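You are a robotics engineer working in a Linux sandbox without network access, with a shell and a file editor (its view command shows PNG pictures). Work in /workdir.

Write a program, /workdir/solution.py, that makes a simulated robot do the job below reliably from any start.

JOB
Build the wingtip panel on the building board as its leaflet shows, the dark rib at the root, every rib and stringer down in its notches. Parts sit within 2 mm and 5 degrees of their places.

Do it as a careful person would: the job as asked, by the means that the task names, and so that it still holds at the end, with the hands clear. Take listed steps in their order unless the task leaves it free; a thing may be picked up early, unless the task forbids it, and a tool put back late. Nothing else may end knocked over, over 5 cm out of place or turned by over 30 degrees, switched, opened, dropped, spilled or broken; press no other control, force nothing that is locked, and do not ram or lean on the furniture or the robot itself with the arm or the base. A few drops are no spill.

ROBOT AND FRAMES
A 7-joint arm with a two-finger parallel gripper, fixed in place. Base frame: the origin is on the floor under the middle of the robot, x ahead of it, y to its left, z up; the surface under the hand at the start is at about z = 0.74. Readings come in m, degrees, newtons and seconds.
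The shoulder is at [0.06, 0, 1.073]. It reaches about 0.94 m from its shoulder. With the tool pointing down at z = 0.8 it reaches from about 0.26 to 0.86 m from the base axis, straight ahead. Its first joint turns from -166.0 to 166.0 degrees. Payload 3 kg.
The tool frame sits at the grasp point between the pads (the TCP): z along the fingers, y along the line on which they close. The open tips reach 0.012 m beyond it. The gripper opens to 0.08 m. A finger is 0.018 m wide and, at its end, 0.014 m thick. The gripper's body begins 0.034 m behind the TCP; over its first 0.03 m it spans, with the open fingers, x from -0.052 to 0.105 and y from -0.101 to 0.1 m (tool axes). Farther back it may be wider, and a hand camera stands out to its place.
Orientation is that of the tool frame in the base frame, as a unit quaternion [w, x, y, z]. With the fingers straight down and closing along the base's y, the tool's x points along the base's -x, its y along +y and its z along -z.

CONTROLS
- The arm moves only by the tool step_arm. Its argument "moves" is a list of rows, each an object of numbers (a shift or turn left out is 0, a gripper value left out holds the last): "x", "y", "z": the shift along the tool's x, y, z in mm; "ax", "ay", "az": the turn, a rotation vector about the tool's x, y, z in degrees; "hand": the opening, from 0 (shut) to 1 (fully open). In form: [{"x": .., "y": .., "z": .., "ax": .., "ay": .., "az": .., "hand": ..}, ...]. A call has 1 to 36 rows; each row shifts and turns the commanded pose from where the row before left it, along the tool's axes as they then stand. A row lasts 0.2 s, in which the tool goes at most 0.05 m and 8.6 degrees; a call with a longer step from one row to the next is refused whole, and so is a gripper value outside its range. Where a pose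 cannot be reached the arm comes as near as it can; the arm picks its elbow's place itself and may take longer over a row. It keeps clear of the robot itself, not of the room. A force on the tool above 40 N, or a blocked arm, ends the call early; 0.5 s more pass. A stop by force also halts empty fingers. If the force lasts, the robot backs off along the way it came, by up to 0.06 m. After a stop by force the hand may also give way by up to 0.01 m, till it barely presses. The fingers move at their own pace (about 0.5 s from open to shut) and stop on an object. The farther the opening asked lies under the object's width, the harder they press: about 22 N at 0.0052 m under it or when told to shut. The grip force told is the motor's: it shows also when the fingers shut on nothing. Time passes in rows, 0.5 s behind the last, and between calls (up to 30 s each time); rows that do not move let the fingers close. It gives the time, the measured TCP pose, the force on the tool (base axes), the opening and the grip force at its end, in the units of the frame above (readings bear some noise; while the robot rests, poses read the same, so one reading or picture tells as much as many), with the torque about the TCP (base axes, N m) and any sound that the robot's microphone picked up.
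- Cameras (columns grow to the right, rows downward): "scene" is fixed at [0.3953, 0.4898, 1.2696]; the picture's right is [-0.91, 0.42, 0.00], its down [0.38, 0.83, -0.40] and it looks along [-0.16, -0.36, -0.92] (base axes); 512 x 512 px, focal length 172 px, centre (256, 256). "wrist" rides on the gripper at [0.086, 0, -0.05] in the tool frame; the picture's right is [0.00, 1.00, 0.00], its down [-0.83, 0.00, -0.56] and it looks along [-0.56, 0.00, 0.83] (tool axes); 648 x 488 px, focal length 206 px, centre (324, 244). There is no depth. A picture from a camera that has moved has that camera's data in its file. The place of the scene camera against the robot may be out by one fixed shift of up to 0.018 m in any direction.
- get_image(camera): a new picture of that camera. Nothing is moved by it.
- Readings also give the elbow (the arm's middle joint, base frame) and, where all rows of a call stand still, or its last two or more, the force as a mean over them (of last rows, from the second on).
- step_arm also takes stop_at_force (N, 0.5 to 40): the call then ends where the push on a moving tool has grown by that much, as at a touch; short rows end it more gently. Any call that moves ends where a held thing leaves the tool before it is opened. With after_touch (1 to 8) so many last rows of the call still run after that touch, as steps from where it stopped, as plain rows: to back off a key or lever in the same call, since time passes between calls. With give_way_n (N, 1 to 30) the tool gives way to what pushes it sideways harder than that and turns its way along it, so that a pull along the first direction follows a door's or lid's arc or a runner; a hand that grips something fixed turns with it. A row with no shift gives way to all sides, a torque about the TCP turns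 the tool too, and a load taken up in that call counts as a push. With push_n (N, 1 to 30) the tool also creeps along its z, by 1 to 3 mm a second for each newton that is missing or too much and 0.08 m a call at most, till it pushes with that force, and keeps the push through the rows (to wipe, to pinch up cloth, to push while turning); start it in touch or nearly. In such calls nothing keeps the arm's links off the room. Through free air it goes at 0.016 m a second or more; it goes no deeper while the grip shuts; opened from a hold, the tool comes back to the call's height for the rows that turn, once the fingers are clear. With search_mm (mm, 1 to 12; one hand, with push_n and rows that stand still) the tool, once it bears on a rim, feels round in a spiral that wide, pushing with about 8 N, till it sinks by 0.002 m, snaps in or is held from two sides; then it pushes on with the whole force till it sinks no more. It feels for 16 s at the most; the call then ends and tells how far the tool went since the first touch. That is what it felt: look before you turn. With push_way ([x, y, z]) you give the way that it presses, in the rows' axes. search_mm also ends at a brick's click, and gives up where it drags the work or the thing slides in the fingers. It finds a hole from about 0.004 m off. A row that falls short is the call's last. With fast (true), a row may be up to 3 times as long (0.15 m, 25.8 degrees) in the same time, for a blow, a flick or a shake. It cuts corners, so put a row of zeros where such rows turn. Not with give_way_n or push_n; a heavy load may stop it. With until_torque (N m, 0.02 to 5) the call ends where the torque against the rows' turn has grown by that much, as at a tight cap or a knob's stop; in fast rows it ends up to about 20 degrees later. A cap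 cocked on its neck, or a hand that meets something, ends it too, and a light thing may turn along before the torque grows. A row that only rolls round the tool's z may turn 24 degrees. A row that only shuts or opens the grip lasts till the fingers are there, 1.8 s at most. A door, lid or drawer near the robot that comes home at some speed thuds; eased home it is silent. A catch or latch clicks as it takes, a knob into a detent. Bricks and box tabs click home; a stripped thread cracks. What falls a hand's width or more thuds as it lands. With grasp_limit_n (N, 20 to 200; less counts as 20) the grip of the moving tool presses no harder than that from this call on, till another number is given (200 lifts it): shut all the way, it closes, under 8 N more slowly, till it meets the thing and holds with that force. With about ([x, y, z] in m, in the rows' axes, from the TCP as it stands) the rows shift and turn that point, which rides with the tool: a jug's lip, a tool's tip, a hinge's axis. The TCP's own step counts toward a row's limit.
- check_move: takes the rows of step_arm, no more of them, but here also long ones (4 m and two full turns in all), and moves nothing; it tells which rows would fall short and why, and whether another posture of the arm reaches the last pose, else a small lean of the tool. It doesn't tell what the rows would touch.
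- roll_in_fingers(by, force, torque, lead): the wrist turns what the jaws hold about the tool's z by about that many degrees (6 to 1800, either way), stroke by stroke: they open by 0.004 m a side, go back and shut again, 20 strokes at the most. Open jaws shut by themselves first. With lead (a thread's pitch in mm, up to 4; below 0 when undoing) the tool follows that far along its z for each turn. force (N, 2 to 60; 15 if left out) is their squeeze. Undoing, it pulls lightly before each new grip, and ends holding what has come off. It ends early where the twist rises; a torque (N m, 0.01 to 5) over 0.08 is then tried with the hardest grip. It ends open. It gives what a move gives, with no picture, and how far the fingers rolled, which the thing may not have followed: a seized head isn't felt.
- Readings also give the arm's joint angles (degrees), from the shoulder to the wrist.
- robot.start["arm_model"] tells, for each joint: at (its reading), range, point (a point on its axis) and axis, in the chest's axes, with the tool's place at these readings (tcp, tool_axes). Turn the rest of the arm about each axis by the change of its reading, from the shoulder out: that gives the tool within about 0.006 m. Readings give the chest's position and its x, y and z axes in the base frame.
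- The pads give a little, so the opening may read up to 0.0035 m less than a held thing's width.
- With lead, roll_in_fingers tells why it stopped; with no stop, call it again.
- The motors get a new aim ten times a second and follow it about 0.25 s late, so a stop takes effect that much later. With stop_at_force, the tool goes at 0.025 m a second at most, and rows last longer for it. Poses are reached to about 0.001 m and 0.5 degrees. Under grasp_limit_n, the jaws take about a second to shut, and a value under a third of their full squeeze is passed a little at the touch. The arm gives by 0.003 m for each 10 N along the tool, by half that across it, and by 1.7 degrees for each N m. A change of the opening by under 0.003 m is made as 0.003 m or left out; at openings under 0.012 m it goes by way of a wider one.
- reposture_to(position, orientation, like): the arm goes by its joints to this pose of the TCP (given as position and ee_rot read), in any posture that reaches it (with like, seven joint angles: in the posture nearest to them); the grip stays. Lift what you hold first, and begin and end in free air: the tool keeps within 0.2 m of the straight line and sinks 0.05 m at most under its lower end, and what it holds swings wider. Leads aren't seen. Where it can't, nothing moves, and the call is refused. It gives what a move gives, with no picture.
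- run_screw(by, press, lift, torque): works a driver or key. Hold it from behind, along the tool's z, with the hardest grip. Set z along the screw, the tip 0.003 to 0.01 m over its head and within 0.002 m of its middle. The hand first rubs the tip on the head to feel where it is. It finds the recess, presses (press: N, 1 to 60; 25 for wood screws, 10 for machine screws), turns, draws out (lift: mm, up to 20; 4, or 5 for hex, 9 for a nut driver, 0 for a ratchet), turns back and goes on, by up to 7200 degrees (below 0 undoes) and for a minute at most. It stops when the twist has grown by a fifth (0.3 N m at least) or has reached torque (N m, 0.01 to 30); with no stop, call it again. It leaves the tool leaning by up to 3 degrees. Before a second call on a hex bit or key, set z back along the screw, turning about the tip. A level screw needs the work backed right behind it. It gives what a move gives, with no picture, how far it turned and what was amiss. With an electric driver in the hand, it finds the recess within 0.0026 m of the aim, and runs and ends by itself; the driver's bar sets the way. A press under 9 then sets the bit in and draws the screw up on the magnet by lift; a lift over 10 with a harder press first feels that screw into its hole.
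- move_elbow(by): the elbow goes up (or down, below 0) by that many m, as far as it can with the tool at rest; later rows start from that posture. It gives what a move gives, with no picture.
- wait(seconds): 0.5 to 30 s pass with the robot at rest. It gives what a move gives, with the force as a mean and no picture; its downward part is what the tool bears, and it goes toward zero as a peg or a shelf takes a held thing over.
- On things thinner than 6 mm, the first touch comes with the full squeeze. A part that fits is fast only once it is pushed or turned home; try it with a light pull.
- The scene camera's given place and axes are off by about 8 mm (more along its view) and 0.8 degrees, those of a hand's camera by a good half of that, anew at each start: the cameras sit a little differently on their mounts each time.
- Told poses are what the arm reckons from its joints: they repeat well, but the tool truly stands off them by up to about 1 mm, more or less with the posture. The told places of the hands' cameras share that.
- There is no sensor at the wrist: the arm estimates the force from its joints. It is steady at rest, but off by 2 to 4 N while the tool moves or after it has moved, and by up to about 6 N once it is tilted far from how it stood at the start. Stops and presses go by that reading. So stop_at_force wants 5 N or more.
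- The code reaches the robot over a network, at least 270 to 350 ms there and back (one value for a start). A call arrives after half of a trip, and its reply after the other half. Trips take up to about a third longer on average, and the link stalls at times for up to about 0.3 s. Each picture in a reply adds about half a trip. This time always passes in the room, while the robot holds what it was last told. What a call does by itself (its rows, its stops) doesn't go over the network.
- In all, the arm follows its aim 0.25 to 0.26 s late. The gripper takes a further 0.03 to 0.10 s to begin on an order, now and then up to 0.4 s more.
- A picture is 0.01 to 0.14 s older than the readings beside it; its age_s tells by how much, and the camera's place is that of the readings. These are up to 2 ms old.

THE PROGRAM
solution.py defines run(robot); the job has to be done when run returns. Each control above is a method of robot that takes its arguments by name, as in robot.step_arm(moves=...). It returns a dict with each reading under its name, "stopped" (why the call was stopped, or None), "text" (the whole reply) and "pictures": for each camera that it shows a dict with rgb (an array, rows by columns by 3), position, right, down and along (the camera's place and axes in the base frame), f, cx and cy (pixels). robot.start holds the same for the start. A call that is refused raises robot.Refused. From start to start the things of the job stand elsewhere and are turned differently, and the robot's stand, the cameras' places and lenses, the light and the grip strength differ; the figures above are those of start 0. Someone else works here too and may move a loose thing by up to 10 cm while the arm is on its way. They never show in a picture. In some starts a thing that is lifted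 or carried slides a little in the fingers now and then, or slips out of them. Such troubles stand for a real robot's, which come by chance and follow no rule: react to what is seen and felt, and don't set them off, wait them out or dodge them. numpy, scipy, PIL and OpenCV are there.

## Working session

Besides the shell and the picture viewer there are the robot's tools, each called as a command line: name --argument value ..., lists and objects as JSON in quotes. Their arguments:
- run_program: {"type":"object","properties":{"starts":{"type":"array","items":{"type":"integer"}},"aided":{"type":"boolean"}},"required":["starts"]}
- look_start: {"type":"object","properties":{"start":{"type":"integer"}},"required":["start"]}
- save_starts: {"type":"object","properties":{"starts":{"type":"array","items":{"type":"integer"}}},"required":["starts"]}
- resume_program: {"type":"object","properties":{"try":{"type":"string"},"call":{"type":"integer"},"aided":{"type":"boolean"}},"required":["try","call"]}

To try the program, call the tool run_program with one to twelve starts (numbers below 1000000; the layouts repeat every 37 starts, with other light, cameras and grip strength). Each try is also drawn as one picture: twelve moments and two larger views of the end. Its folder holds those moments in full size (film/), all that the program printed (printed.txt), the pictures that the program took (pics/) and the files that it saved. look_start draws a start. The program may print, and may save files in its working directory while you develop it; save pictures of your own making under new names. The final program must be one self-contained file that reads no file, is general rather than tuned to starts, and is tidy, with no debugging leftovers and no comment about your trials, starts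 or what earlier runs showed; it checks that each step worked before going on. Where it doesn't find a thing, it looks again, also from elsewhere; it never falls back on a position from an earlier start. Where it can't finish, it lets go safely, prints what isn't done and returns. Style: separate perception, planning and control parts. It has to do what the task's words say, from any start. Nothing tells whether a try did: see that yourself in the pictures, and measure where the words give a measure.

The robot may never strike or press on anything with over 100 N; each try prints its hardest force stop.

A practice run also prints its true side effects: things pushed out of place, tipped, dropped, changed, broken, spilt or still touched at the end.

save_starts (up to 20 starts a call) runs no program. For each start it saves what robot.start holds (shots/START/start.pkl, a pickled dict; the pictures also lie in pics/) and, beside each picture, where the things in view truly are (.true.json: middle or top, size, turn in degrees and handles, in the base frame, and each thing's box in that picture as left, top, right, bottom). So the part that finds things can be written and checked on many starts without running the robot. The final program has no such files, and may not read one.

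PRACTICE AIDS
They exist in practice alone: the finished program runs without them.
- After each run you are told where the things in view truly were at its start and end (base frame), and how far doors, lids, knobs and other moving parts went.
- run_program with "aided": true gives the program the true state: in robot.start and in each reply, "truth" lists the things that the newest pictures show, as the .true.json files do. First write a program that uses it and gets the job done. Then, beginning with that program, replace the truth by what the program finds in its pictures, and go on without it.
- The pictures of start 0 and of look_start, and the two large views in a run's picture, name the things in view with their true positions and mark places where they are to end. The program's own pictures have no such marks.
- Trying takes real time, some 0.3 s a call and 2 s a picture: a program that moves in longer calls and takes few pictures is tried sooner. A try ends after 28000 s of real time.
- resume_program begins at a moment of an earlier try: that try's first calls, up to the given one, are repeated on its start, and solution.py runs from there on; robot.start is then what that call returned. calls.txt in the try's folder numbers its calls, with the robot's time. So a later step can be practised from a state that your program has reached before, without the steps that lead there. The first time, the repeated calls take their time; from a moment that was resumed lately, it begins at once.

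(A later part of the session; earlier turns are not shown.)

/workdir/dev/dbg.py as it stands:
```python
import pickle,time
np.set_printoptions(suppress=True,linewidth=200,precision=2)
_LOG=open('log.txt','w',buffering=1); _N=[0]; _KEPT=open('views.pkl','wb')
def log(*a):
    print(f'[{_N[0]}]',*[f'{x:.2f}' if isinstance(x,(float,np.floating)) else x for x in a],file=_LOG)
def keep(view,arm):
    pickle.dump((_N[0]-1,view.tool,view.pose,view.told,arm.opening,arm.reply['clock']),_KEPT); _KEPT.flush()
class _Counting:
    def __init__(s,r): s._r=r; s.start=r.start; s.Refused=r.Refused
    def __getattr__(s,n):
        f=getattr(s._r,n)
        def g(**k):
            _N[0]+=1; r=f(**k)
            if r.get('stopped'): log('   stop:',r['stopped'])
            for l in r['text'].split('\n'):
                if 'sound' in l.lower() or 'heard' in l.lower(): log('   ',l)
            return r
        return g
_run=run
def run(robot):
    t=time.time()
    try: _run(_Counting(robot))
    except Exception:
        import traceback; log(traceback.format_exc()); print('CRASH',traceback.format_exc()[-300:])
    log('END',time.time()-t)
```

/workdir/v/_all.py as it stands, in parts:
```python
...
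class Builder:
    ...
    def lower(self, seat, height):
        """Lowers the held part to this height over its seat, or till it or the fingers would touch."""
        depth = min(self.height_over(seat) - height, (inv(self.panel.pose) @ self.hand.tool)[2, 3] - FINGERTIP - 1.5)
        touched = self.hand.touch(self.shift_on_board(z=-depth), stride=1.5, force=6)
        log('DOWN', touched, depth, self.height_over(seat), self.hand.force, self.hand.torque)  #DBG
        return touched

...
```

run_program --starts '[0,1,5,7,8,10,12,13,14,15,16,17]'

```text
start 0: the program ran to its end; ended at 447 s after 281 calls; force stops 0; side effects: none; picture: runs/023_start0/film.png
truly, at the start (base frame, m): building board middle [0.396, 0.425, 0.752], turned -51.0 degrees; leading edge strip middle [0.718, 0.159, 0.749], turned 43.0 degrees; trailing edge strip middle [0.601, 0.248, 0.759], turned 45.0 degrees; slotted spar middle [0.748, 0.125, 0.751], turned -130.0 degrees; dark root rib middle [0.174, 0.65, 0.763], turned -68.0 degrees; wing rib middle [0.149, 0.713, 0.763], turned -68.0 degrees; wing rib middle [0.136, 0.744, 0.763], turned -68.0 degrees; wing rib middle [0.162, 0.681, 0.763], turned -68.0 degrees; wing rib middle [0.187, 0.619, 0.763], turned -68.0 degrees; wing rib middle [0.2, 0.587, 0.763], turned -68.0 degrees; square stringer middle [0.629, 0.219, 0.757], turned 45.0 degrees; square stringer middle [0.653, 0.196, 0.757], turned 45.0 degrees; strip rest middle [0.622, 0.226, 0.751], turned 45.0 degrees
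truly, at the end (base frame, m): building board middle [0.396, 0.425, 0.752], turned -51.0 degrees; leading edge strip middle [0.454, 0.472, 0.765], turned -51.0 degrees; trailing edge strip middle [0.337, 0.379, 0.761], turned -51.0 degrees; slotted spar middle [0.411, 0.438, 0.767], turned -51.0 degrees; dark root rib middle [0.309, 0.536, 0.771], turned -51.0 degrees; wing rib middle [0.483, 0.317, 0.771], turned -51.0 degrees; wing rib middle [0.414, 0.404, 0.771], turned -51.0 degrees; wing rib middle [0.344, 0.492, 0.771], turned -51.0 degrees; wing rib middle [0.449, 0.36, 0.771], turned -51.0 degrees; wing rib middle [0.379, 0.448, 0.771], turned -51.0 degrees; square stringer middle [0.38, 0.413, 0.775], turned 129.0 degrees; square stringer middle [0.43, 0.454, 0.781], turned 129.0 degrees; leaflet middle [0.577, 0.611, 0.873], turned -46.0 degrees; strip rest middle [0.622, 0.226, 0.751], turned 45.0 degrees; rib holder middle [0.168, 0.666, 0.747], turned -68.0 degrees
the panel is built

start 1: the program ran to its end; ended at 545 s after 361 calls; force stops 0; side effects: none; picture: runs/023_start1/film.png
truly, at the start (base frame, m): building board middle [0.363, 0.396, 0.752], turned -39.0 degrees; leading edge strip middle [0.536, 0.181, 0.763], turned 56.0 degrees; trailing edge strip middle [0.573, 0.156, 0.759], turned 56.0 degrees; slotted spar middle [0.743, 0.109, 0.751], turned -138.0 degrees; dark root rib middle [0.124, 0.639, 0.763], turned -76.0 degrees; wing rib middle [0.108, 0.705, 0.763], turned -76.0 degrees; wing rib middle [0.1, 0.738, 0.763], turned -76.0 degrees; wing rib middle [0.116, 0.672, 0.763], turned -76.0 degrees; wing rib middle [0.132, 0.606, 0.763], turned -76.0 degrees; wing rib middle [0.14, 0.573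, 0.763], turned -76.0 degrees; square stringer middle [0.607, 0.134, 0.757], turned 56.0 degrees; square stringer middle [0.634, 0.116, 0.757], turned 56.0 degrees; leaflet middle [0.553, 0.594, 0.873], turned -45.0 degrees; rib holder middle [0.12, 0.655, 0.747], turned -76.0 degrees
truly, at the end (base frame, m): building board middle [0.363, 0.397, 0.752], turned -39.0 degrees; leading edge strip middle [0.409, 0.454, 0.765], turned -39.0 degrees; trailing edge strip middle [0.316, 0.339, 0.761], turned -39.0 degrees; slotted spar middle [0.375, 0.412, 0.767], turned -39.0 degrees; dark root rib middle [0.255, 0.486, 0.771], turned -39.0 degrees; wing rib middle [0.341, 0.415, 0.771], turned -39.0 degrees; wing rib middle [0.298, 0.45, 0.771], turned -39.0 degrees; wing rib middle [0.472, 0.309, 0.771], turned -39.0 degrees; wing rib middle [0.385, 0.38, 0.771], turned -39.0 degrees; wing rib middle [0.428, 0.344, 0.771], turned -39.0 degrees; square stringer middle [0.35, 0.381, 0.775], turned 141.0 degrees; square stringer middle [0.391, 0.431, 0.781], turned 141.0 degrees; leaflet middle [0.553, 0.594, 0.873], turned -45.0 degrees; rib holder middle [0.12, 0.655, 0.747], turned -76.0 degrees
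the panel is built

start 5: the program ran to its end; ended at 534 s after 325 calls; force stops 0; side effects: none; picture: runs/023_start5/film.png
truly, at the start (base frame, m): building board middle [0.405, 0.504, 0.752], turned -41.0 degrees; leading edge strip middle [0.546, 0.292, 0.763], turned 42.0 degrees; trailing edge strip middle [0.576, 0.259, 0.759], turned 42.0 degrees; slotted spar middle [0.649, 0.179, 0.765], turned 42.0 degrees; dark root rib middle [0.131, 0.693, 0.763], turned -60.0 degrees; wing rib middle [0.097, 0.751, 0.763], turned -60.0 degrees; wing rib middle [0.08, 0.781, 0.763], turned -60.0 degrees; wing rib middle [0.114, 0.722, 0.763], turned -60.0 degrees; wing rib middle [0.148, 0.663, 0.763], turned -60.0 degrees; wing rib middle [0.165, 0.634, 0.763], turned -60.0 degrees; square stringer middle [0.603, 0.229, 0.757], turned 42.0 degrees; square stringer middle [0.626, 0.205, 0.757], turned 42.0 degrees; strip rest middle [0.597, 0.237, 0.751], turned 42.0 degrees
truly, at the end (base frame, m): building board middle [0.405, 0.504, 0.752], turned -41.0 degrees; leading edge strip middle [0.454, 0.56, 0.765], turned -41.0 degrees; trailing edge strip middle [0.356, 0.448, 0.761], turned -41.0 degrees; slotted spar middle [0.418, 0.52, 0.767], turned 139.0 degrees; dark root rib middle [0.3, 0.597, 0.771], turned -41.0 degrees; wing rib middle [0.343, 0.56, 0.771], turned -41.0 degrees; wing rib middle [0.385, 0.523, 0.771], turned -41.0 degrees; wing rib middle [0.427, 0.487, 0.771], turned -41.0 degrees; wing rib middle [0.512, 0.414, 0.771], turned -41.0 degrees; wing rib middle [0.469, 0.45, 0.771], turned -41.0 degrees; square stringer middle [0.434, 0.539, 0.781], turned 139.0 degrees; square stringer middle [0.392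, 0.49, 0.775], turned 139.0 degrees; leaflet middle [0.561, 0.674, 0.873], turned -45.0 degrees; strip rest middle [0.597, 0.237, 0.751], turned 42.0 degrees; rib holder middle [0.121, 0.709, 0.747], turned -60.0 degrees
the panel is built

start 7: the program ran to its end; ended at 472 s after 308 calls; force stops 0; side effects: none; picture: runs/023_start7/film.png
truly, at the start (base frame, m): building board middle [0.428, 0.543, 0.752], turned -46.0 degrees; leading edge strip middle [0.677, 0.408, 0.763], turned 48.0 degrees; trailing edge strip middle [0.711, 0.378, 0.759], turned 48.0 degrees; slotted spar middle [0.791, 0.306, 0.765], turned 48.0 degrees; dark root rib middle [0.155, 0.744, 0.763], turned -36.0 degrees; wing rib middle [0.1, 0.784, 0.763], turned -36.0 degrees; wing rib middle [0.072, 0.804, 0.763], turned -36.0 degrees; wing rib middle [0.127, 0.764, 0.763], turned -36.0 degrees; wing rib middle [0.182, 0.724, 0.763], turned -36.0 degrees; wing rib middle [0.21, 0.704, 0.763], turned -36.0 degrees; square stringer middle [0.74, 0.351, 0.757], turned 48.0 degrees; square stringer middle [0.765, 0.329, 0.757], turned 48.0 degrees
truly, at the end (base frame, m): building board middle [0.428, 0.543, 0.752], turned -46.0 degrees; leading edge strip middle [0.481, 0.595, 0.765], turned -46.0 degrees; trailing edge strip middle [0.375, 0.492, 0.761], turned -46.0 degrees; slotted spar middle [0.442, 0.557, 0.767], turned 134.0 degrees; dark root rib middle [0.331, 0.644, 0.771], turned -46.0 degrees; wing rib middle [0.488, 0.484, 0.771], turned -46.0 degrees; wing rib middle [0.37, 0.604, 0.771], turned -46.0 degrees; wing rib middle [0.527, 0.444, 0.771], turned -46.0 degrees; wing rib middle [0.448, 0.524, 0.771], turned -46.0 degrees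; wing rib middle [0.409, 0.564, 0.771], turned -46.0 degrees; square stringer middle [0.414, 0.529, 0.775], turned 135.0 degrees; square stringer middle [0.46, 0.575, 0.781], turned 135.0 degrees; leaflet middle [0.568, 0.726, 0.873], turned -44.0 degrees; rib holder middle [0.139, 0.755, 0.747], turned -35.0 degrees
the panel is built

start 8: the program ran to its end; ended at 485 s after 296 calls; force stops 0; side effects: none; picture: runs/023_start8/film.png
truly, at the start (base frame, m): building board middle [0.302, 0.465, 0.752], turned -46.0 degrees; leading edge strip middle [0.463, 0.315, 0.763], turned 45.0 degrees; trailing edge strip middle [0.495, 0.283, 0.759], turned 45.0 degrees; slotted spar middle [0.645, 0.225, 0.751], turned 47.0 degrees; dark root rib middle [0.036, 0.685, 0.763], turned -66.0 degrees; wing rib middle [0.008, 0.747, 0.763], turned -66.0 degrees; wing rib middle [-0.005, 0.779, 0.763], turned -66.0 degrees; wing rib middle [0.022, 0.716, 0.763], turned -66.0 degrees; wing rib middle [0.049, 0.654, 0.763], turned -66.0 degrees; wing rib middle [0.063, 0.623, 0.763], turned -66.0 degrees; square stringer middle [0.523, 0.255, 0.757], turned 45.0 degrees; square stringer middle [0.547, 0.231, 0.757], turned 45.0 degrees; leaflet middle [0.421, 0.679, 0.873], turned -49.0 degrees
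truly, at the end (base frame, m): building board middle [0.302, 0.465, 0.752], turned -46.0 degrees; leading edge strip middle [0.355, 0.517, 0.765], turned -46.0 degrees; trailing edge strip middle [0.248, 0.413, 0.761], turned -46.0 degrees; slotted spar middle [0.316, 0.479, 0.767], turned 134.0 degrees; dark root rib middle [0.205, 0.566, 0.771], turned -46.0 degrees; wing rib middle [0.322, 0.446, 0.771], turned -46.0 degrees; wing rib middle [0.4, 0.365, 0.771], turned -46.0 degrees; wing rib middle [0.283, 0.486, 0.771], turned -46.0 degrees; wing rib middle [0.361, 0.405, 0.771], turned -46.0 degrees; wing rib middle [0.244, 0.526, 0.771], turned -46.0 degrees; square stringer middle [0.334, 0.496, 0.781], turned 134.0 degrees; square stringer middle [0.288, 0.45, 0.775], turned 134.0 degrees; leaflet middle [0.421, 0.679, 0.873], turned -49.0 degrees; strip rest middle [0.516, 0.262, 0.751], turned 45.0 degrees; rib holder middle [0.029, 0.701, 0.747], turned -66.0 degrees
the panel is built

start 10: the program ran to its end; ended at 255 s after 157 calls; force stops 0; side effects: none; picture: runs/023_start10/film.png
truly, at the start (base frame, m): building board middle [0.461, 0.454, 0.752], turned -44.0 degrees; leading edge strip middle [0.686, 0.27, 0.763], turned 49.0 degrees; trailing edge strip middle [0.72, 0.241, 0.759], turned 49.0 degrees; slotted spar middle [0.802, 0.17, 0.765], turned 49.0 degrees; dark root rib middle [0.237, 0.699, 0.763], turned -31.0 degrees; wing rib middle [0.179, 0.735, 0.763], turned -31.0 degrees; wing rib middle [0.15, 0.752, 0.763], turned -31.0 degrees; wing rib middle [0.208, 0.717, 0.763], turned -31.0 degrees; wing rib middle [0.266, 0.682, 0.763], turned -31.0 degrees; wing rib middle [0.295, 0.664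, 0.763], turned -31.0 degrees; square stringer middle [0.751, 0.214, 0.757], turned 49.0 degrees; square stringer middle [0.776, 0.193, 0.757], turned 49.0 degrees; leaflet middle [0.63, 0.645, 0.873], turned -40.0 degrees; strip rest middle [0.743, 0.221, 0.751], turned 49.0 degrees
truly, at the end (base frame, m): building board middle [0.461, 0.454, 0.752], turned -44.0 degrees; leading edge strip middle [0.513, 0.507, 0.765], turned -44.0 degrees; trailing edge strip middle [0.409, 0.401, 0.761], turned -44.0 degrees; slotted spar middle [0.475, 0.469, 0.767], turned 136.0 degrees; dark root rib middle [0.361, 0.553, 0.771], turned -44.0 degrees; wing rib middle [0.179, 0.735, 0.763], turned -31.0 degrees; wing rib middle [0.15, 0.752, 0.763], turned -31.0 degrees; wing rib middle [0.254, 0.686, 0.757], turned 137.0 degrees; wing rib middle [0.402, 0.514, 0.771], turned -45.0 degrees; wing rib middle [0.296, 0.664, 0.763], turned -31.0 degrees; square stringer middle [0.751, 0.214, 0.757], turned 49.0 degrees; square stringer middle [0.776, 0.193, 0.757], turned 49.0 degrees; rib holder middle [0.223, 0.708, 0.747], turned -31.0 degrees; leaflet middle [0.63, 0.645, 0.873], turned -40.0 degrees
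the rib has slipped out of the fingers

start 12: the program ran to its end; ended at 435 s after 273 calls; force stops 0; side effects: wp rib0 is still touched; picture: runs/023_start12/film.png
truly, at the start (base frame, m): building board middle [0.388, 0.439, 0.752], turned 142.0 degrees; leading edge strip middle [0.627, 0.285, 0.763], turned 53.0 degrees; trailing edge strip middle [0.663, 0.258, 0.759], turned 53.0 degrees; slotted spar middle [0.749, 0.193, 0.765], turned 53.0 degrees; dark root rib middle [0.253, 0.744, 0.763], turned -41.0 degrees; wing rib middle [0.202, 0.789, 0.763], turned -41.0 degrees; wing rib middle [0.177, 0.812, 0.763], turned -41.0 degrees; wing rib middle [0.228, 0.767, 0.763], turned -41.0 degrees; wing rib middle [0.279, 0.722, 0.763], turned -41.0 degrees; wing rib middle [0.304, 0.699, 0.763], turned -41.0 degrees; square stringer middle [0.695, 0.234, 0.757], turned 53.0 degrees; square stringer middle [0.722, 0.214, 0.757], turned 53.0 degrees
truly, at the end (base frame, m): building board middle [0.388, 0.439, 0.752], turned 142.0 degrees; leading edge strip middle [0.342, 0.381, 0.765], turned 142.0 degrees; trailing edge strip middle [0.434, 0.497, 0.761], turned 142.0 degrees; slotted spar middle [0.375, 0.423, 0.767], turned 142.0 degrees; dark root rib middle [0.496, 0.351, 0.795], turned 142.0 degrees; wing rib middle [0.202, 0.789, 0.763], turned -41.0 degrees; wing rib middle [0.177, 0.812, 0.763], turned -41.0 degrees; wing rib middle [0.228, 0.767, 0.763], turned -41.0 degrees; wing rib middle [0.279, 0.722, 0.763], turned -41.0 degrees; wing rib middle [0.304, 0.699, 0.763], turned -41.0 degrees; square stringer middle [0.695, 0.234, 0.757], turned 53.0 degrees; square stringer middle [0.722, 0.214, 0.757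], turned 53.0 degrees; strip rest middle [0.687, 0.24, 0.751], turned 53.0 degrees; leaflet middle [0.596, 0.639, 0.873], turned -45.0 degrees
the dark rib does not go into its seat

start 13: the program ran to its end; ended at 544 s after 337 calls; force stops 0; side effects: none; picture: runs/023_start13/film.png
truly, at the start (base frame, m): building board middle [0.381, 0.504, 0.752], turned -49.0 degrees; leading edge strip middle [0.624, 0.367, 0.763], turned 56.0 degrees; trailing edge strip middle [0.661, 0.342, 0.759], turned 56.0 degrees; slotted spar middle [0.782, 0.329, 0.762], turned 55.0 degrees; dark root rib middle [0.157, 0.744, 0.763], turned -24.0 degrees; wing rib middle [0.095, 0.772, 0.763], turned -24.0 degrees; wing rib middle [0.063, 0.786, 0.763], turned -24.0 degrees; wing rib middle [0.126, 0.758, 0.763], turned -24.0 degrees; wing rib middle [0.188, 0.731, 0.763], turned -24.0 degrees; wing rib middle [0.219, 0.717, 0.763], turned -24.0 degrees; square stringer middle [0.694, 0.319, 0.757], turned 56.0 degrees; square stringer middle [0.721, 0.301, 0.757], turned 56.0 degrees; rib holder middle [0.141, 0.751, 0.747], turned -24.0 degrees
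truly, at the end (base frame, m): building board middle [0.381, 0.504, 0.752], turned -49.0 degrees; leading edge strip middle [0.437, 0.552, 0.765], turned -49.0 degrees; trailing edge strip middle [0.324, 0.456, 0.761], turned -49.0 degrees; slotted spar middle [0.396, 0.517, 0.767], turned 131.0 degrees; dark root rib middle [0.291, 0.611, 0.771], turned -49.0 degrees; wing rib middle [0.4, 0.484, 0.771], turned -50.0 degrees; wing rib middle [0.327, 0.569, 0.771], turned -49.0 degrees; wing rib middle [0.436, 0.441, 0.771], turned -49.0 degrees; wing rib middle [0.473, 0.399, 0.771], turned -49.0 degrees; wing rib middle [0.364, 0.526, 0.771], turned -49.0 degrees; square stringer middle [0.415, 0.534, 0.781], turned 131.0 degrees; square stringer middle [0.366, 0.491, 0.775], turned 131.0 degrees; leaflet middle [0.546, 0.68, 0.873], turned -43.0 degrees; rib holder middle [0.141, 0.751, 0.747], turned -24.0 degrees; strip rest middle [0.685, 0.325, 0.751], turned 56.0 degrees
the panel is built

start 14: the program ran to its end; ended at 515 s after 317 calls; force stops 0; side effects: none; picture: runs/023_start14/film.png
truly, at the start (base frame, m): building board middle [0.471, 0.413, 0.752], turned -136.0 degrees; leading edge strip middle [0.594, 0.308, 0.763], turned 48.0 degrees; trailing edge strip middle [0.627, 0.277, 0.759], turned 48.0 degrees; slotted spar middle [0.708, 0.205, 0.765], turned 48.0 degrees; dark root rib middle [0.207, 0.656, 0.763], turned -57.0 degrees; wing rib middle [0.17, 0.713, 0.763], turned -57.0 degrees; wing rib middle [0.151, 0.742, 0.763], turned -57.0 degrees; wing rib middle [0.188, 0.685, 0.763], turned -57.0 degrees; wing rib middle [0.226, 0.628, 0.763], turned -57.0 degrees; wing rib middle [0.244,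 0.599, 0.763], turned -57.0 degrees; square stringer middle [0.657, 0.251, 0.757], turned 48.0 degrees; square stringer middle [0.682, 0.228, 0.757], turned 48.0 degrees; rib holder middle [0.198, 0.67, 0.747], turned -57.0 degrees
truly, at the end (base frame, m): building board middle [0.471, 0.413, 0.752], turned -136.0 degrees; leading edge strip middle [0.522, 0.36, 0.765], turned -136.0 degrees; trailing edge strip middle [0.42, 0.467, 0.761], turned -136.0 degrees; slotted spar middle [0.485, 0.399, 0.767], turned 44.0 degrees; dark root rib middle [0.573, 0.509, 0.771], turned -136.0 degrees; wing rib middle [0.533, 0.47, 0.771], turned -136.0 degrees; wing rib middle [0.492, 0.432, 0.771], turned -136.0 degrees; wing rib middle [0.411, 0.354, 0.771], turned -136.0 degrees; wing rib middle [0.37, 0.316, 0.771], turned -136.0 degrees; wing rib middle [0.452, 0.393, 0.771], turned -136.0 degrees; square stringer middle [0.502, 0.38, 0.781], turned 43.0 degrees; square stringer middle [0.458, 0.427, 0.775], turned 43.0 degrees; strip rest middle [0.65, 0.257, 0.751], turned 48.0 degrees; leaflet middle [0.645, 0.665, 0.873], turned -45.0 degrees; rib holder middle [0.198, 0.67, 0.747], turned -57.0 degrees
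the panel is built

start 15: the program ran to its end; ended at 687 s after 463 calls; force stops 0; side effects: none; picture: runs/023_start15/film.png
truly, at the start (base frame, m): building board middle [0.549, 0.086, 0.752], turned -96.0 degrees; leading edge strip middle [0.532, -0.17, 0.763], turned 4.0 degrees; trailing edge strip middle [0.536, -0.215, 0.759], turned 4.0 degrees; slotted spar middle [0.543, -0.323, 0.765], turned 4.0 degrees; dark root rib middle [0.616, 0.427, 0.763], turned -80.0 degrees; wing rib middle [0.605, 0.494, 0.763], turned -80.0 degrees; wing rib middle [0.599, 0.527, 0.763], turned -80.0 degrees; wing rib middle [0.61, 0.46, 0.763], turned -80.0 degrees; wing rib middle [0.622, 0.393, 0.763], turned -80.0 degrees; wing rib middle [0.628, 0.36, 0.763], turned -80.0 degrees; square stringer middle [0.538, -0.255, 0.757], turned 4.0 degrees; square stringer middle [0.541, -0.288, 0.757], turned 4.0 degrees; strip rest middle [0.538, -0.245, 0.751], turned 4.0 degrees
truly, at the end (base frame, m): building board middle [0.549, 0.086, 0.752], turned -96.0 degrees; leading edge strip middle [0.622, 0.077, 0.765], turned -96.0 degrees; trailing edge strip middle [0.475, 0.094, 0.761], turned -97.0 degrees; slotted spar middle [0.569, 0.083, 0.767], turned 84.0 degrees; dark root rib middle [0.566, 0.224, 0.771], turned -97.0 degrees; wing rib middle [0.54, 0.002, 0.771], turned -97.0 degrees; wing rib middle [0.547, 0.057, 0.771], turned -97.0 degrees; wing rib middle [0.534, -0.054, 0.771], turned -97.0 degrees; wing rib middle [0.553, 0.113, 0.771], turned -97.0 degrees; wing rib middle [0.56, 0.169, 0.771], turned -97.0 degrees; square stringer middle [0.529, 0.089, 0.775], turned 83.0 degrees; square stringer middle [0.594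, 0.081, 0.781], turned 83.0 degrees; leaflet middle [0.806, 0.098, 0.873], turned -86.0 degrees; strip rest middle [0.538, -0.245, 0.751], turned 4.0 degrees; rib holder middle [0.613, 0.443, 0.747], turned -80.0 degrees
the panel is built

start 16: the program ran to its end; ended at 558 s after 359 calls; force stops 0; side effects: none; picture: runs/023_start16/film.png
truly, at the start (base frame, m): building board middle [0.368, 0.501, 0.752], turned -45.0 degrees; leading edge strip middle [0.638, 0.363, 0.763], turned -143.0 degrees; trailing edge strip middle [0.589, 0.267, 0.759], turned 38.0 degrees; slotted spar middle [0.657, 0.183, 0.765], turned 38.0 degrees; dark root rib middle [0.188, 0.753, 0.763], turned -35.0 degrees; wing rib middle [0.132, 0.791, 0.763], turned -35.0 degrees; wing rib middle [0.104, 0.811, 0.763], turned -35.0 degrees; wing rib middle [0.16, 0.772, 0.763], turned -35.0 degrees; wing rib middle [0.216, 0.733, 0.763], turned -35.0 degrees; wing rib middle [0.244, 0.714, 0.763], turned -35.0 degrees; square stringer middle [0.614, 0.236, 0.757], turned 38.0 degrees; square stringer middle [0.635, 0.21, 0.757], turned 38.0 degrees
truly, at the end (base frame, m): building board middle [0.368, 0.501, 0.752], turned -45.0 degrees; leading edge strip middle [0.42, 0.554, 0.765], turned -45.0 degrees; trailing edge strip middle [0.315, 0.449, 0.761], turned -45.0 degrees; slotted spar middle [0.382, 0.515, 0.767], turned 135.0 degrees; dark root rib middle [0.27, 0.601, 0.771], turned -45.0 degrees; wing rib middle [0.427, 0.442, 0.771], turned -45.0 degrees; wing rib middle [0.467, 0.403, 0.771], turned -45.0 degrees; wing rib middle [0.388, 0.482, 0.771], turned -45.0 degrees; wing rib middle [0.349, 0.522, 0.771], turned -45.0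 degrees; wing rib middle [0.309, 0.562, 0.771], turned -45.0 degrees; square stringer middle [0.399, 0.533, 0.781], turned 135.0 degrees; square stringer middle [0.353, 0.488, 0.775], turned 135.0 degrees; leaflet middle [0.561, 0.674, 0.873], turned -45.0 degrees; rib holder middle [0.174, 0.762, 0.747], turned -35.0 degrees; strip rest middle [0.608, 0.244, 0.751], turned 38.0 degrees
the panel is built

start 17: the program ran to its end; ended at 538 s after 345 calls; force stops 0; side effects: none; picture: runs/023_start17/film.png
truly, at the start (base frame, m): building board middle [0.313, 0.429, 0.752], turned -54.0 degrees; leading edge strip middle [0.601, 0.334, 0.763], turned 30.0 degrees; trailing edge strip middle [0.624, 0.295, 0.759], turned 30.0 degrees; slotted spar middle [0.677, 0.202, 0.765], turned 30.0 degrees; dark root rib middle [0.088, 0.663, 0.763], turned -71.0 degrees; wing rib middle [0.066, 0.727, 0.763], turned -71.0 degrees; wing rib middle [0.055, 0.759, 0.763], turned -71.0 degrees; wing rib middle [0.077, 0.695, 0.763], turned -71.0 degrees; wing rib middle [0.099, 0.631, 0.763], turned -71.0 degrees; wing rib middle [0.109, 0.598, 0.763], turned -71.0 degrees; square stringer middle [0.643, 0.261, 0.757], turned 30.0 degrees; square stringer middle [0.66, 0.232, 0.757], turned 30.0 degrees; leaflet middle [0.457, 0.708, 0.873], turned -45.0 degrees; rib holder middle [0.082, 0.679, 0.747], turned -71.0 degrees
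truly, at the end (base frame, m): building board middle [0.313, 0.429, 0.752], turned -54.0 degrees; leading edge strip middle [0.373, 0.472, 0.765], turned -54.0 degrees; trailing edge strip middle [0.252, 0.386, 0.761], turned -54.0 degrees; slotted spar middle [0.329, 0.441, 0.767], turned 126.0 degrees; dark root rib middle [0.232, 0.544, 0.771], turned -54.0 degrees; wing rib middle [0.363, 0.362, 0.771], turned -54.0 degrees; wing rib middle [0.396, 0.316, 0.771], turned -54.0 degrees; wing rib middle [0.265, 0.498, 0.771], turned -54.0 degrees; wing rib middle [0.33, 0.407, 0.771], turned -54.0 degrees; wing rib middle [0.298, 0.453, 0.771], turned -54.0 degrees; square stringer middle [0.35, 0.456, 0.781], turned 126.0 degrees; square stringer middle [0.297, 0.418, 0.775], turned 126.0 degrees; leaflet middle [0.457, 0.708, 0.873], turned -45.0 degrees; rib holder middle [0.082, 0.679, 0.747], turned -71.0 degrees; strip rest middle [0.639, 0.269, 0.751], turned 30.0 degrees
the panel is built
```

```bash
cd /workdir && cat > sm.py <<'EOF'
import sys,glob,re,numpy as np
def nums(s): return [float(x) for x in re.findall(r'-?\d+\.?\d*(?:e-?\d+)?',s)]
for f in sorted(glob.glob(f'/workdir/runs/{sys.argv[1]}_*/log.txt'),key=lambda f:int(f.split('start')[1].split('/')[0])):
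    seats=[];ev=[];ins={};fol=[1]
    for l in open(f):
        n=l[:l.find(']')+1]
        if '=====' in l: seats.append([l.split()[2][0],0,0])
        elif 'DOWN' in l and seats: seats[-1][1]+=1
        elif ' stuck' in l and seats: seats[-1][2]+=1
        elif 'SETBACK' in l: ev.append(n+l.split('SETBACK')[1].strip()[:46])
        elif 'ASTRAY' in l: ev.append(n+'astray%.0f'%np.linalg.norm(nums(l[len(n):])[:3]))
        elif 'Traceback' in l: ev.append('CRASH')
        elif 'slid?' in l:
            x=nums(l[len(n):])
            if (x[2]+x[3]-x[0]-x[1])/2>0.12 and np.abs(x[4:7]).max()>1.5: ev.append(n+'slid%s(%.0f,%.0f,%.0f)'%(seats[-1][0],*x[4:7]))
        elif 'INSPECT' in l:
            k=l.split('INSPECT')[1].split(' mm')[0]; ins[k]=nums(l.split(' mm')[1])
        elif ' follow' in l: fol.append(nums(l[len(n):])[0])
        elif 'sound' in l.lower() or 'heard' in l.lower(): ev.append(l.strip()[:60])
    I=np.array([v[:8] for v in ins.values()]) if ins else np.zeros((1,8))
    print(f.split('/')[-2],' '.join(f'{a}{b}'+'!'*c for a,b,c in seats),'| max',np.abs(I[:,:6]).max(0).round(1),'sup %.2f fol %.2f'%(I[:,6].min(),min(fol)),'|',' '.join(ev[:9]),'...'*(len(ev)>9))
EOF
python3 sm.py 022; python3 sm.py 023
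```

```text
022_start0  | max [0. 0. 0. 0. 0. 0.] sup 0.00 fol 1.00 |  
022_start1 t0 | max [0. 0. 0. 0. 0. 0.] sup 0.00 fol 0.92 | [27]the trailing edge has slipped out of the finge 
022_start2 t1 l1 s1 d2 r1 r1 r1 r1 r1 s2 s2 | max [0.4 0.6 0.7 0.9 0.2 0.3] sup 0.86 fol 0.68 | [218]slidr(1,1,-2) 
022_start4 t1 l1 s1 d1 r1 r1 r1 r1 r1 s2 s2 | max [0.5 0.5 0.7 1.2 0.3 0.2] sup 0.69 fol 0.61 | [170]slidr(-1,-3,2) [218]slidr(-0,-4,1) 
022_start6 t1 l1 s1 d1 r1 r18!! r2 r1 r1 s2 s2 | max [0.7 0.5 0.6 2.  0.4 0.2] sup 0.00 fol 0.69 | [154]slidr(-0,-3,1) [170]slidr(1,0,-4) [194]slidr(2,0,-5) [246]slidr(-0,-4,1) 
022_start8  | max [0. 0. 0. 0. 0. 0.] sup 0.00 fol 1.00 |  
022_start9 t4 l1 s1 d2 r2 r11! r4 r4 r1 s2 s2 | max [0.6 0.6 0.9 1.3 0.2 0.2] sup 0.80 fol 0.65 | [74]astray4 
022_start11 t1 l1 s1 d2 r2 r1 r2 r1 r1 s2 s2 | max [0.6 1.1 0.6 1.7 0.1 0.2] sup 0.80 fol 0.66 | [22]astray529 [23]astray369 [24]astray356 [26]astray413 [27]astray401 [28]astray389 [86]astray27 [87]astray27 [88]astray27 ...
023_start0 t1 l1 s1 d1 r2 r2 r2 r1 r1 s2 s2 | max [0.6 0.5 0.9 0.9 0.5 0.4] sup 0.78 fol 0.63 |  
023_start1 t1 l1 s1 d2 r16!! r1 r1 r1 r1 s2 s2 | max [0.8 0.7 0.8 1.8 0.6 0.1] sup 0.72 fol 0.64 | [80]slids(0,-2,-0) [148]slidr(-0,-2,2) [164]slidr(2,1,-5) [182]slidr(1,1,-4) [260]slidr(2,-0,-1) [290]slidr(-0,-3,1) 
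023_start5 t1 l1 s1 d2 r4 r4 r1 r1 r1 s2 s2 | max [0.4 0.6 0.7 1.5 0.4 0.1] sup 0.81 fol 0.67 | [262]slidr(2,-0,-1) 
023_start7 t1 l1 s1 d1 r1 r1 r4 r1 r1 s2 s2 | max [0.5 0.6 0.6 1.8 0.2 0.3] sup 0.80 fol 0.69 | [26]slidt(0,-3,-0) [84]slids(-1,-6,4) [146]slidr(-0,-4,1) [216]slidr(2,-0,-1) 
023_start8 t1 l1 s1 d1 r2 r2 r4 r2 r1 s2 s2 | max [0.7 0.6 0.4 1.5 0.2 0.2] sup 0.00 fol 0.74 |  
023_start10 t1 l1 s1 d1 r2 r0 | max [0.5 0.9 0.8 1.3 0.3 0.2] sup 0.85 fol 0.64 | [78]slids(-0,-3,0) [153]the rib has slipped out of the fingers 
023_start12 t1 l1 s1 d49!!!!!!! | max [0.5 0.2 0.6 0.2 0.  0.1] sup 0.89 fol 0.60 | [112]slidd(-3,-6,2) [132]slidd(2,3,-2) [160]slidd(3,-2,-5) [186]slidd(1,1,-4) [204]slidd(1,3,-2) [206]slidd(-0,-2,-2) [224]slidd(3,1,-4) [226]slidd(-2,-1,-1) [244]slidd(3,1,-5) ...
023_start13 t1 l1 s1 d2 r1 r5 r2 r4 r1 s2 s6! | max [0.9 0.6 0.5 1.2 0.3 0.1] sup 0.80 fol 0.66 | [168]slidr(-1,-2,1) [256]slidr(2,-2,-0) 
023_start14 t1 l1 s1 d1 r1 r1 r1 r1 r1 s2 s2 | max [0.8 1.  0.9 2.7 0.3 0.3] sup 0.83 fol 0.74 |  
023_start15 t3 l1 s1 d11! r1 r18!! r15!! r4 r1 s2 s2 | max [0.6 0.4 0.7 1.1 0.2 0.2] sup 0.81 fol 0.70 | [154]slidd(1,1,-4) [192]slidr(-0,-4,1) [222]slidr(-0,-4,1) [238]slidr(1,-0,-4) [256]slidr(1,1,-4) [288]slidr(-0,-3,1) [312]slidr(2,0,-5) [338]slidr(2,0,-5) 
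023_start16 t1 l1 s1 d16!! r1 r1 r1 r1 r1 s2 s4 | max [0.4 0.6 0.8 1.6 0.4 0.2] sup 0.75 fol 0.60 | [136]slidd(1,-1,-5) [140]slidd(0,-3,-2) [154]slidd(2,1,-4) 
023_start17 t1 l1 s1 d1 r1 r1 r4 r3 r1 s2 s4 | max [0.9 0.9 0.6 0.7 0.5 0.3] sup 0.00 fol 0.63 | [94]slids(0,-2,-0) [228]slidr(-0,-4,1) [325]slids(-0,2,-2) 
```

```bash
cd /workdir && awk '/^\[104\]/,/^\[165\]/' runs/023_start12/log.txt | grep -v -e filled -e 'stop:' -e follow -e slot -e ' hold '| cut -c1-120 | sed 's/  */ /g'; grep filled runs/023_start12/log.txt | tail -1 | sed 's/  */ /g'; grep -A2 -B3 ASTRAY runs/022_start11/log.txt | grep -v -e '^clock' | head -24 | cut -c1-330
```

```text
[272] filled [ 0.47 0.41 -0.03] [ 0.76 2.77 -0.42] [ 0.52 -0.2 0.03]
[17]   found stringer [804.15 232.78 755.89] 35.70 [-0.15  0.19] 0.79
[17]   found stringer [784.81 259.4  756.17] 35.77 [-0.02 -0.1 ] 0.76
[21] scan [395.14 717.47 754.  ]
[22] ASTRAY [265.34 457.03  32.     0.17  -0.23 -94.3 ] [ 43.8  75.   45.5  25.1 -43.8  86.8 -52.6] clock: 74.3
position: [0.5279, 0.6539, 0.9312]
ee_rot: [-0.002, 0.839, -0.545, 0.001]
--
joint angles: [43.8, 75.0, 45.5, 25.1, -43.8, 86.8, -52.6]
elbow: [0.2499, 0.264, 1.0991]
out of reach, approac
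[23] ASTRAY [187.11 317.09  21.4    0.46  -0.53 -65.53] [ 33.2  73.   39.9  25.9 -38.2  86.2 -35.8] clock: 76.9
position: [0.6487, 0.5485, 0.9418]
ee_rot: [0.005, -0.677, 0.736, -0.003]
--
joint angles: [33.2, 73.0, 39.9, 25.9, -38.2, 86.2, -35.8]
elbow: [0.299, 0.2198, 1.1049]
out of reach, approache
[24] ASTRAY [181.75 305.08  20.4    0.48  -0.65 -63.34] [ 33.7  73.   35.6  24.4 -34.2  86.3 -35.4] clock: 78.3
position: [0.6578, 0.539, 0.9428]
ee_rot: [0.006, -0.663, 0.749, -0.003]
--
joint angles: [33.7, 73.0, 35.6, 24.4, -34.2, 86.3, -35.4]
elbow: [0.3009, 0.218, 1.101]
out of reach, approached
```

```bash
cd /workdir && cat > rg.sh <<'EOF'
#!/bin/bash
# rg.sh run from to [width]
awk -v a=$2 -v b=$3 '{n=substr($1,2,length($1)-2)+0} /^\[/&&n>=a&&n<=b' runs/$1/log.txt | grep -v -e filled -e 'stop:' -e follow -e slot | sed 's/  */ /g; s/np.float..//g' | cut -c1-${4:-110}
EOF
chmod +x rg.sh; ./rg.sh 023_start12 100 162 | grep -v -e ' hold '; ./rg.sh 022_start11 0 30 | grep -v ASTRAY; grep -A1 'out of reach' runs/022_start11/log.txt | head -2; grep ASTRAY runs/022_start11/log.txt runs/022_start9/log.txt | cut -c1-150
```

```text
[103] rack [241.16 755.23 740.94] 48.51 0.84 [('r', 0.73, 48), ('r', 0.75, 48), ('d', 0.75, 48), ('r', 0.76, 4
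[103] grip 0.01 [ 3. 0. 23.5 0. -0. 180. ] [0. 0. 0. 0. 0. 0.]
[105] near [-0.39 0.42 0.14 0.22 0.02 -0.01] 0.90 0.51 146.00
[107] down False [-0.16 -0.05 0.07 -0.29 -0.1 0.1 ] [-1.3 2.3 -0.2]
[108] shut 3.50 [-1.4 2.3 0.1]
[110] HOLD [-0.69 0.01 -0.55 -0.19 0.45 -0.12] 0.88 0.74 3.50
[112] slid? 0.55 0.13 0.90 0.50 [-3. -5.96 2.38]
[112] align 0 [-2.36 0.55 8.94 0.28 2.35 -0.23] 2.42 0.82
[114] slid? 0.88 0.41 0.88 0.42 [-0.69 -0.36 0.29]
[114] align 1 [ 0.28 0.84 0.14 0.25 -0.04 0.31] 0.28 1.23
[116] slid? 0.88 0.47 0.87 0.51 [ 2.17 -0.56 1.63]
[116] align 2 [-0.17 -0.05 0.27 0.22 -0.01 -0.27] 0.17 0.39
[118] slid? 0.90 0.45 0.90 0.49 [ 2. -0.68 1.68]
[118] align 3 [-0.13 -0.1 -0.38 0.22 0. 0.16] 0.13 0.30
[119] DOWN True 25.62 10.43 [-0.4 1.9 -0.3] [-0.21 0. 0.03]
[121] DOWN True 13.22 7.13 [ 0.6 -0.1 1. ] [0.13 0.02 0.04]
[123] DOWN True 10.13 7.03 [-0.6 0.2 0.6] [ 0.2 -0.09 0.08]
[125] DOWN True 9.63 6.93 [0.6 0.9 0.9] [ 0.02 -0.05 0.03]
[127] DOWN True 10.02 6.93 [0.7 1.3 0.7] [-0.15 0.01 0.07]
[129] DOWN True 9.83 6.93 [-0.5 -0.2 0.7] [0.15 0.01 0.04]
[131] DOWN True 9.32 7.22 [-1. 0.7 2.5] [ 0. -0.02 0.08]
[132] slid? 0.73 0.23 0.85 0.61 [ 1.92 3.37 -2.21]
[132] stuck (0, 0) [ 1.67 -0.06 10.3 0.14 -2.19 0.09]
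[134] slid? 0.80 0.42 0.82 0.48 [ 2.11 -3.34 -1.27]
[134] align 0 [ 1.13 -0. 2.31 0.12 -2.2 0.14] 1.18 0.17
[136] slid? 0.79 0.41 0.82 0.51 [ 3.12 -2.17 -1.8 ]
[136] align 1 [-0.5 0.32 -0.55 0.07 -0.11 -0.27] 0.50 0.66
[138] slid? 0.77 0.44 0.79 0.49 [ 0.3 0.16 -0.23]
[138] align 2 [ 0.13 -0.22 0.01 0.17 -0.02 -0.18] 0.13 0.44
[140] slid? 0.79 0.42 0.80 0.49 [ 0.29 0.1 -0.26]
[140] align 3 [ 0.09 -0.25 0.08 0.18 0.02 -0.13] 0.09 0.41
[142] slid? 0.77 0.38 0.80 0.52 [ 0.4 -0.01 -0.44]
[142] align 4 [ 0.05 -0.32 0.32 0.15 0.01 -0.12] 0.05 0.46
[144] slid? 0.79 0.42 0.81 0.51 [ 0.34 0.08 -0.3 ]
[144] align 5 [ 0.04 -0.24 0.03 0.16 0.02 -0.13] 0.04 0.41
[146] slid? 0.79 0.48 0.80 0.55 [ 2.3 -2.56 -1.87]
[146] align 6 [ 0.12 -0.02 -0.35 0.09 0.01 -0.12] 0.12 0.16
[147] DOWN True 25.65 10.53 [-1.2 0.8 1.5] [-0.11 -0.21 0.01]
[149] DOWN True 13.33 10.23 [-1.1 2.7 2.2] [-0.18 -0.04 0.01]
[151] DOWN True 13.23 10.63 [-1.1 2.7 0.8] [-0.19 -0.02 0.04]
[153] DOWN True 12.83 10.23 [-0.4 -0.2 0.8] [ 0. -0.16 0.09]
[155] DOWN True 12.63 10.23 [-0.9 0.8 2.5] [ 0.12 -0.05 0.09]
[157] DOWN True 12.83 10.43 [-0.7 1.3 -0.5] [ 0.08 -0.07 -0.02]
[159] DOWN True 13.53 10.43 [0.1 1.7 1.4] [-0.17 -0.04 -0.07]
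[160] slid? 0.73 0.00 0.91 0.78 [ 2.54 -1.53 -4.99]
[160] stuck (0, 0) [ 3.57 0.4 8.92 0.12 -5.21 -0.06]
[162] align 0 [ 3.34 0.05 -1.85 0.06 -5.23 -0.12] 3.63 0.21
[3] board? 0.59
[11] calibration [ 0.37 -1.03 -1.39 0.53 0.15 -0.1 ] 0.46 [540.3 517.1 756. ] -46.99
[11] leaflet 0.90 [ 0.87 175.77 -15.1 -0.02 -0.07 2.1 ]
[11] ===== trailing edge at x 0, y -75 mm
[17] scan [748.59 327.13 754. ]
[17] found spar [824.22 204.19 755.72] 35.70 [-0.43 0.11] 0.83
[17] found leading edge [735.35 328.02 756.09] 35.79 [ 0.56 -0.05] 0.82
[17] found trailing edge [761.23 292.25 753.76] 35.66 [-0.05 -0.61] 0.60
[17] found stringer [804.15 232.78 755.89] 35.70 [-0.15 0.19] 0.79
[17] found stringer [784.81 259.4 756.17] 35.77 [-0.02 -0.1 ] 0.76
[21] scan [395.14 717.47 754. ]
[29] scan [992.76 333.71 754. ]
out of reach, approac
[23] ASTRAY [187.11 317.09  21.4    0.46  -0.53 -65.53] [ 33.2  73.   39.9  25.9 -38.2  86.2 -35.8] clock: 76.9
runs/022_start11/log.txt:[22] ASTRAY [265.34 457.03  32.     0.17  -0.23 -94.3 ] [ 43.8  75.   45.5  25.1 -43.8  86.8 -52.6] clock: 74.3
runs/022_start11/log.txt:[23] ASTRAY [187.11 317.09  21.4    0.46  -0.53 -65.53] [ 33.2  73.   39.9  25.9 -38.2  86.2 -35.8] clock: 76.9
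runs/022_start11/log.txt:[24] ASTRAY [181.75 305.08  20.4    0.48  -0.65 -63.34] [ 33.7  73.   35.6  24.4 -34.2  86.3 -35.4] clock: 78.3
runs/022_start11/log.txt:[26] ASTRAY [-242.75  333.01  -19.8     0.65   -0.33    6.66] [ 33.1  72.1  34.7  26.  -33.2  85.6 -35.4] clock: 80.2
runs/022_start11/log.txt:[27] ASTRAY [-234.1   324.76  -18.5     0.73   -0.25    6.66] [ 32.7  72.4  33.8  25.4 -32.5  85.6 -36.5] clock: 81.8
runs/022_start11/log.txt:[28] ASTRAY [-225.24  316.51  -18.1     0.81   -0.33    6.17] [ 31.5  72.   33.8  26.2 -32.4  85.1 -37.7] clock: 83.2
runs/022_start11/log.txt:[86] ASTRAY [  0.79 -27.44   0.5    0.15   0.06  -0.06] [ 43.8  73.3  10.5  29.6 -10.2  77.6  95.8] clock: 181.5
runs/022_start11/log.txt:[87] ASTRAY [  0.72 -27.37   0.2    0.15   0.06  -0.06] [ 43.8  73.3  10.5  29.7 -10.2  77.5  95.8] clock: 182.6
runs/022_start11/log.txt:[88] ASTRAY [ -0.11 -26.77   0.3    0.15   0.06  -0.06] [ 43.8  73.8  10.4  28.8 -10.1  77.9  95.7] clock: 183.6
runs/022_start9/log.txt:[74] ASTRAY [-3.1   1.57 -2.22  0.22  1.61  0.73] [ 22.6  -2.8  -2.5 156.8   3.3  25.6 112. ] clock: 120.7
```

```bash
cd /workdir && wc -l dev/*.py dbg.py build.py && cat dev/a_geometry.py dev/b_models.py
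```

```text
  206 dev/a_geometry.py
  147 dev/b_models.py
   40 dev/base.py
  242 dev/c_fit.py
  289 dev/d_find.py
   25 dev/dbg.py
   22 dev/e1.py
   39 dev/e2.py
   32 dev/e3.py
   21 dev/e4.py
   12 dev/e5.py
   36 dev/e6.py
   31 dev/e7.py
  173 dev/e_plan.py
  128 dev/f_control.py
  351 dev/g_job.py
   59 dev/x.py
    4 build.py
 1857 totalwc: dbg.py: No such file or directory
```

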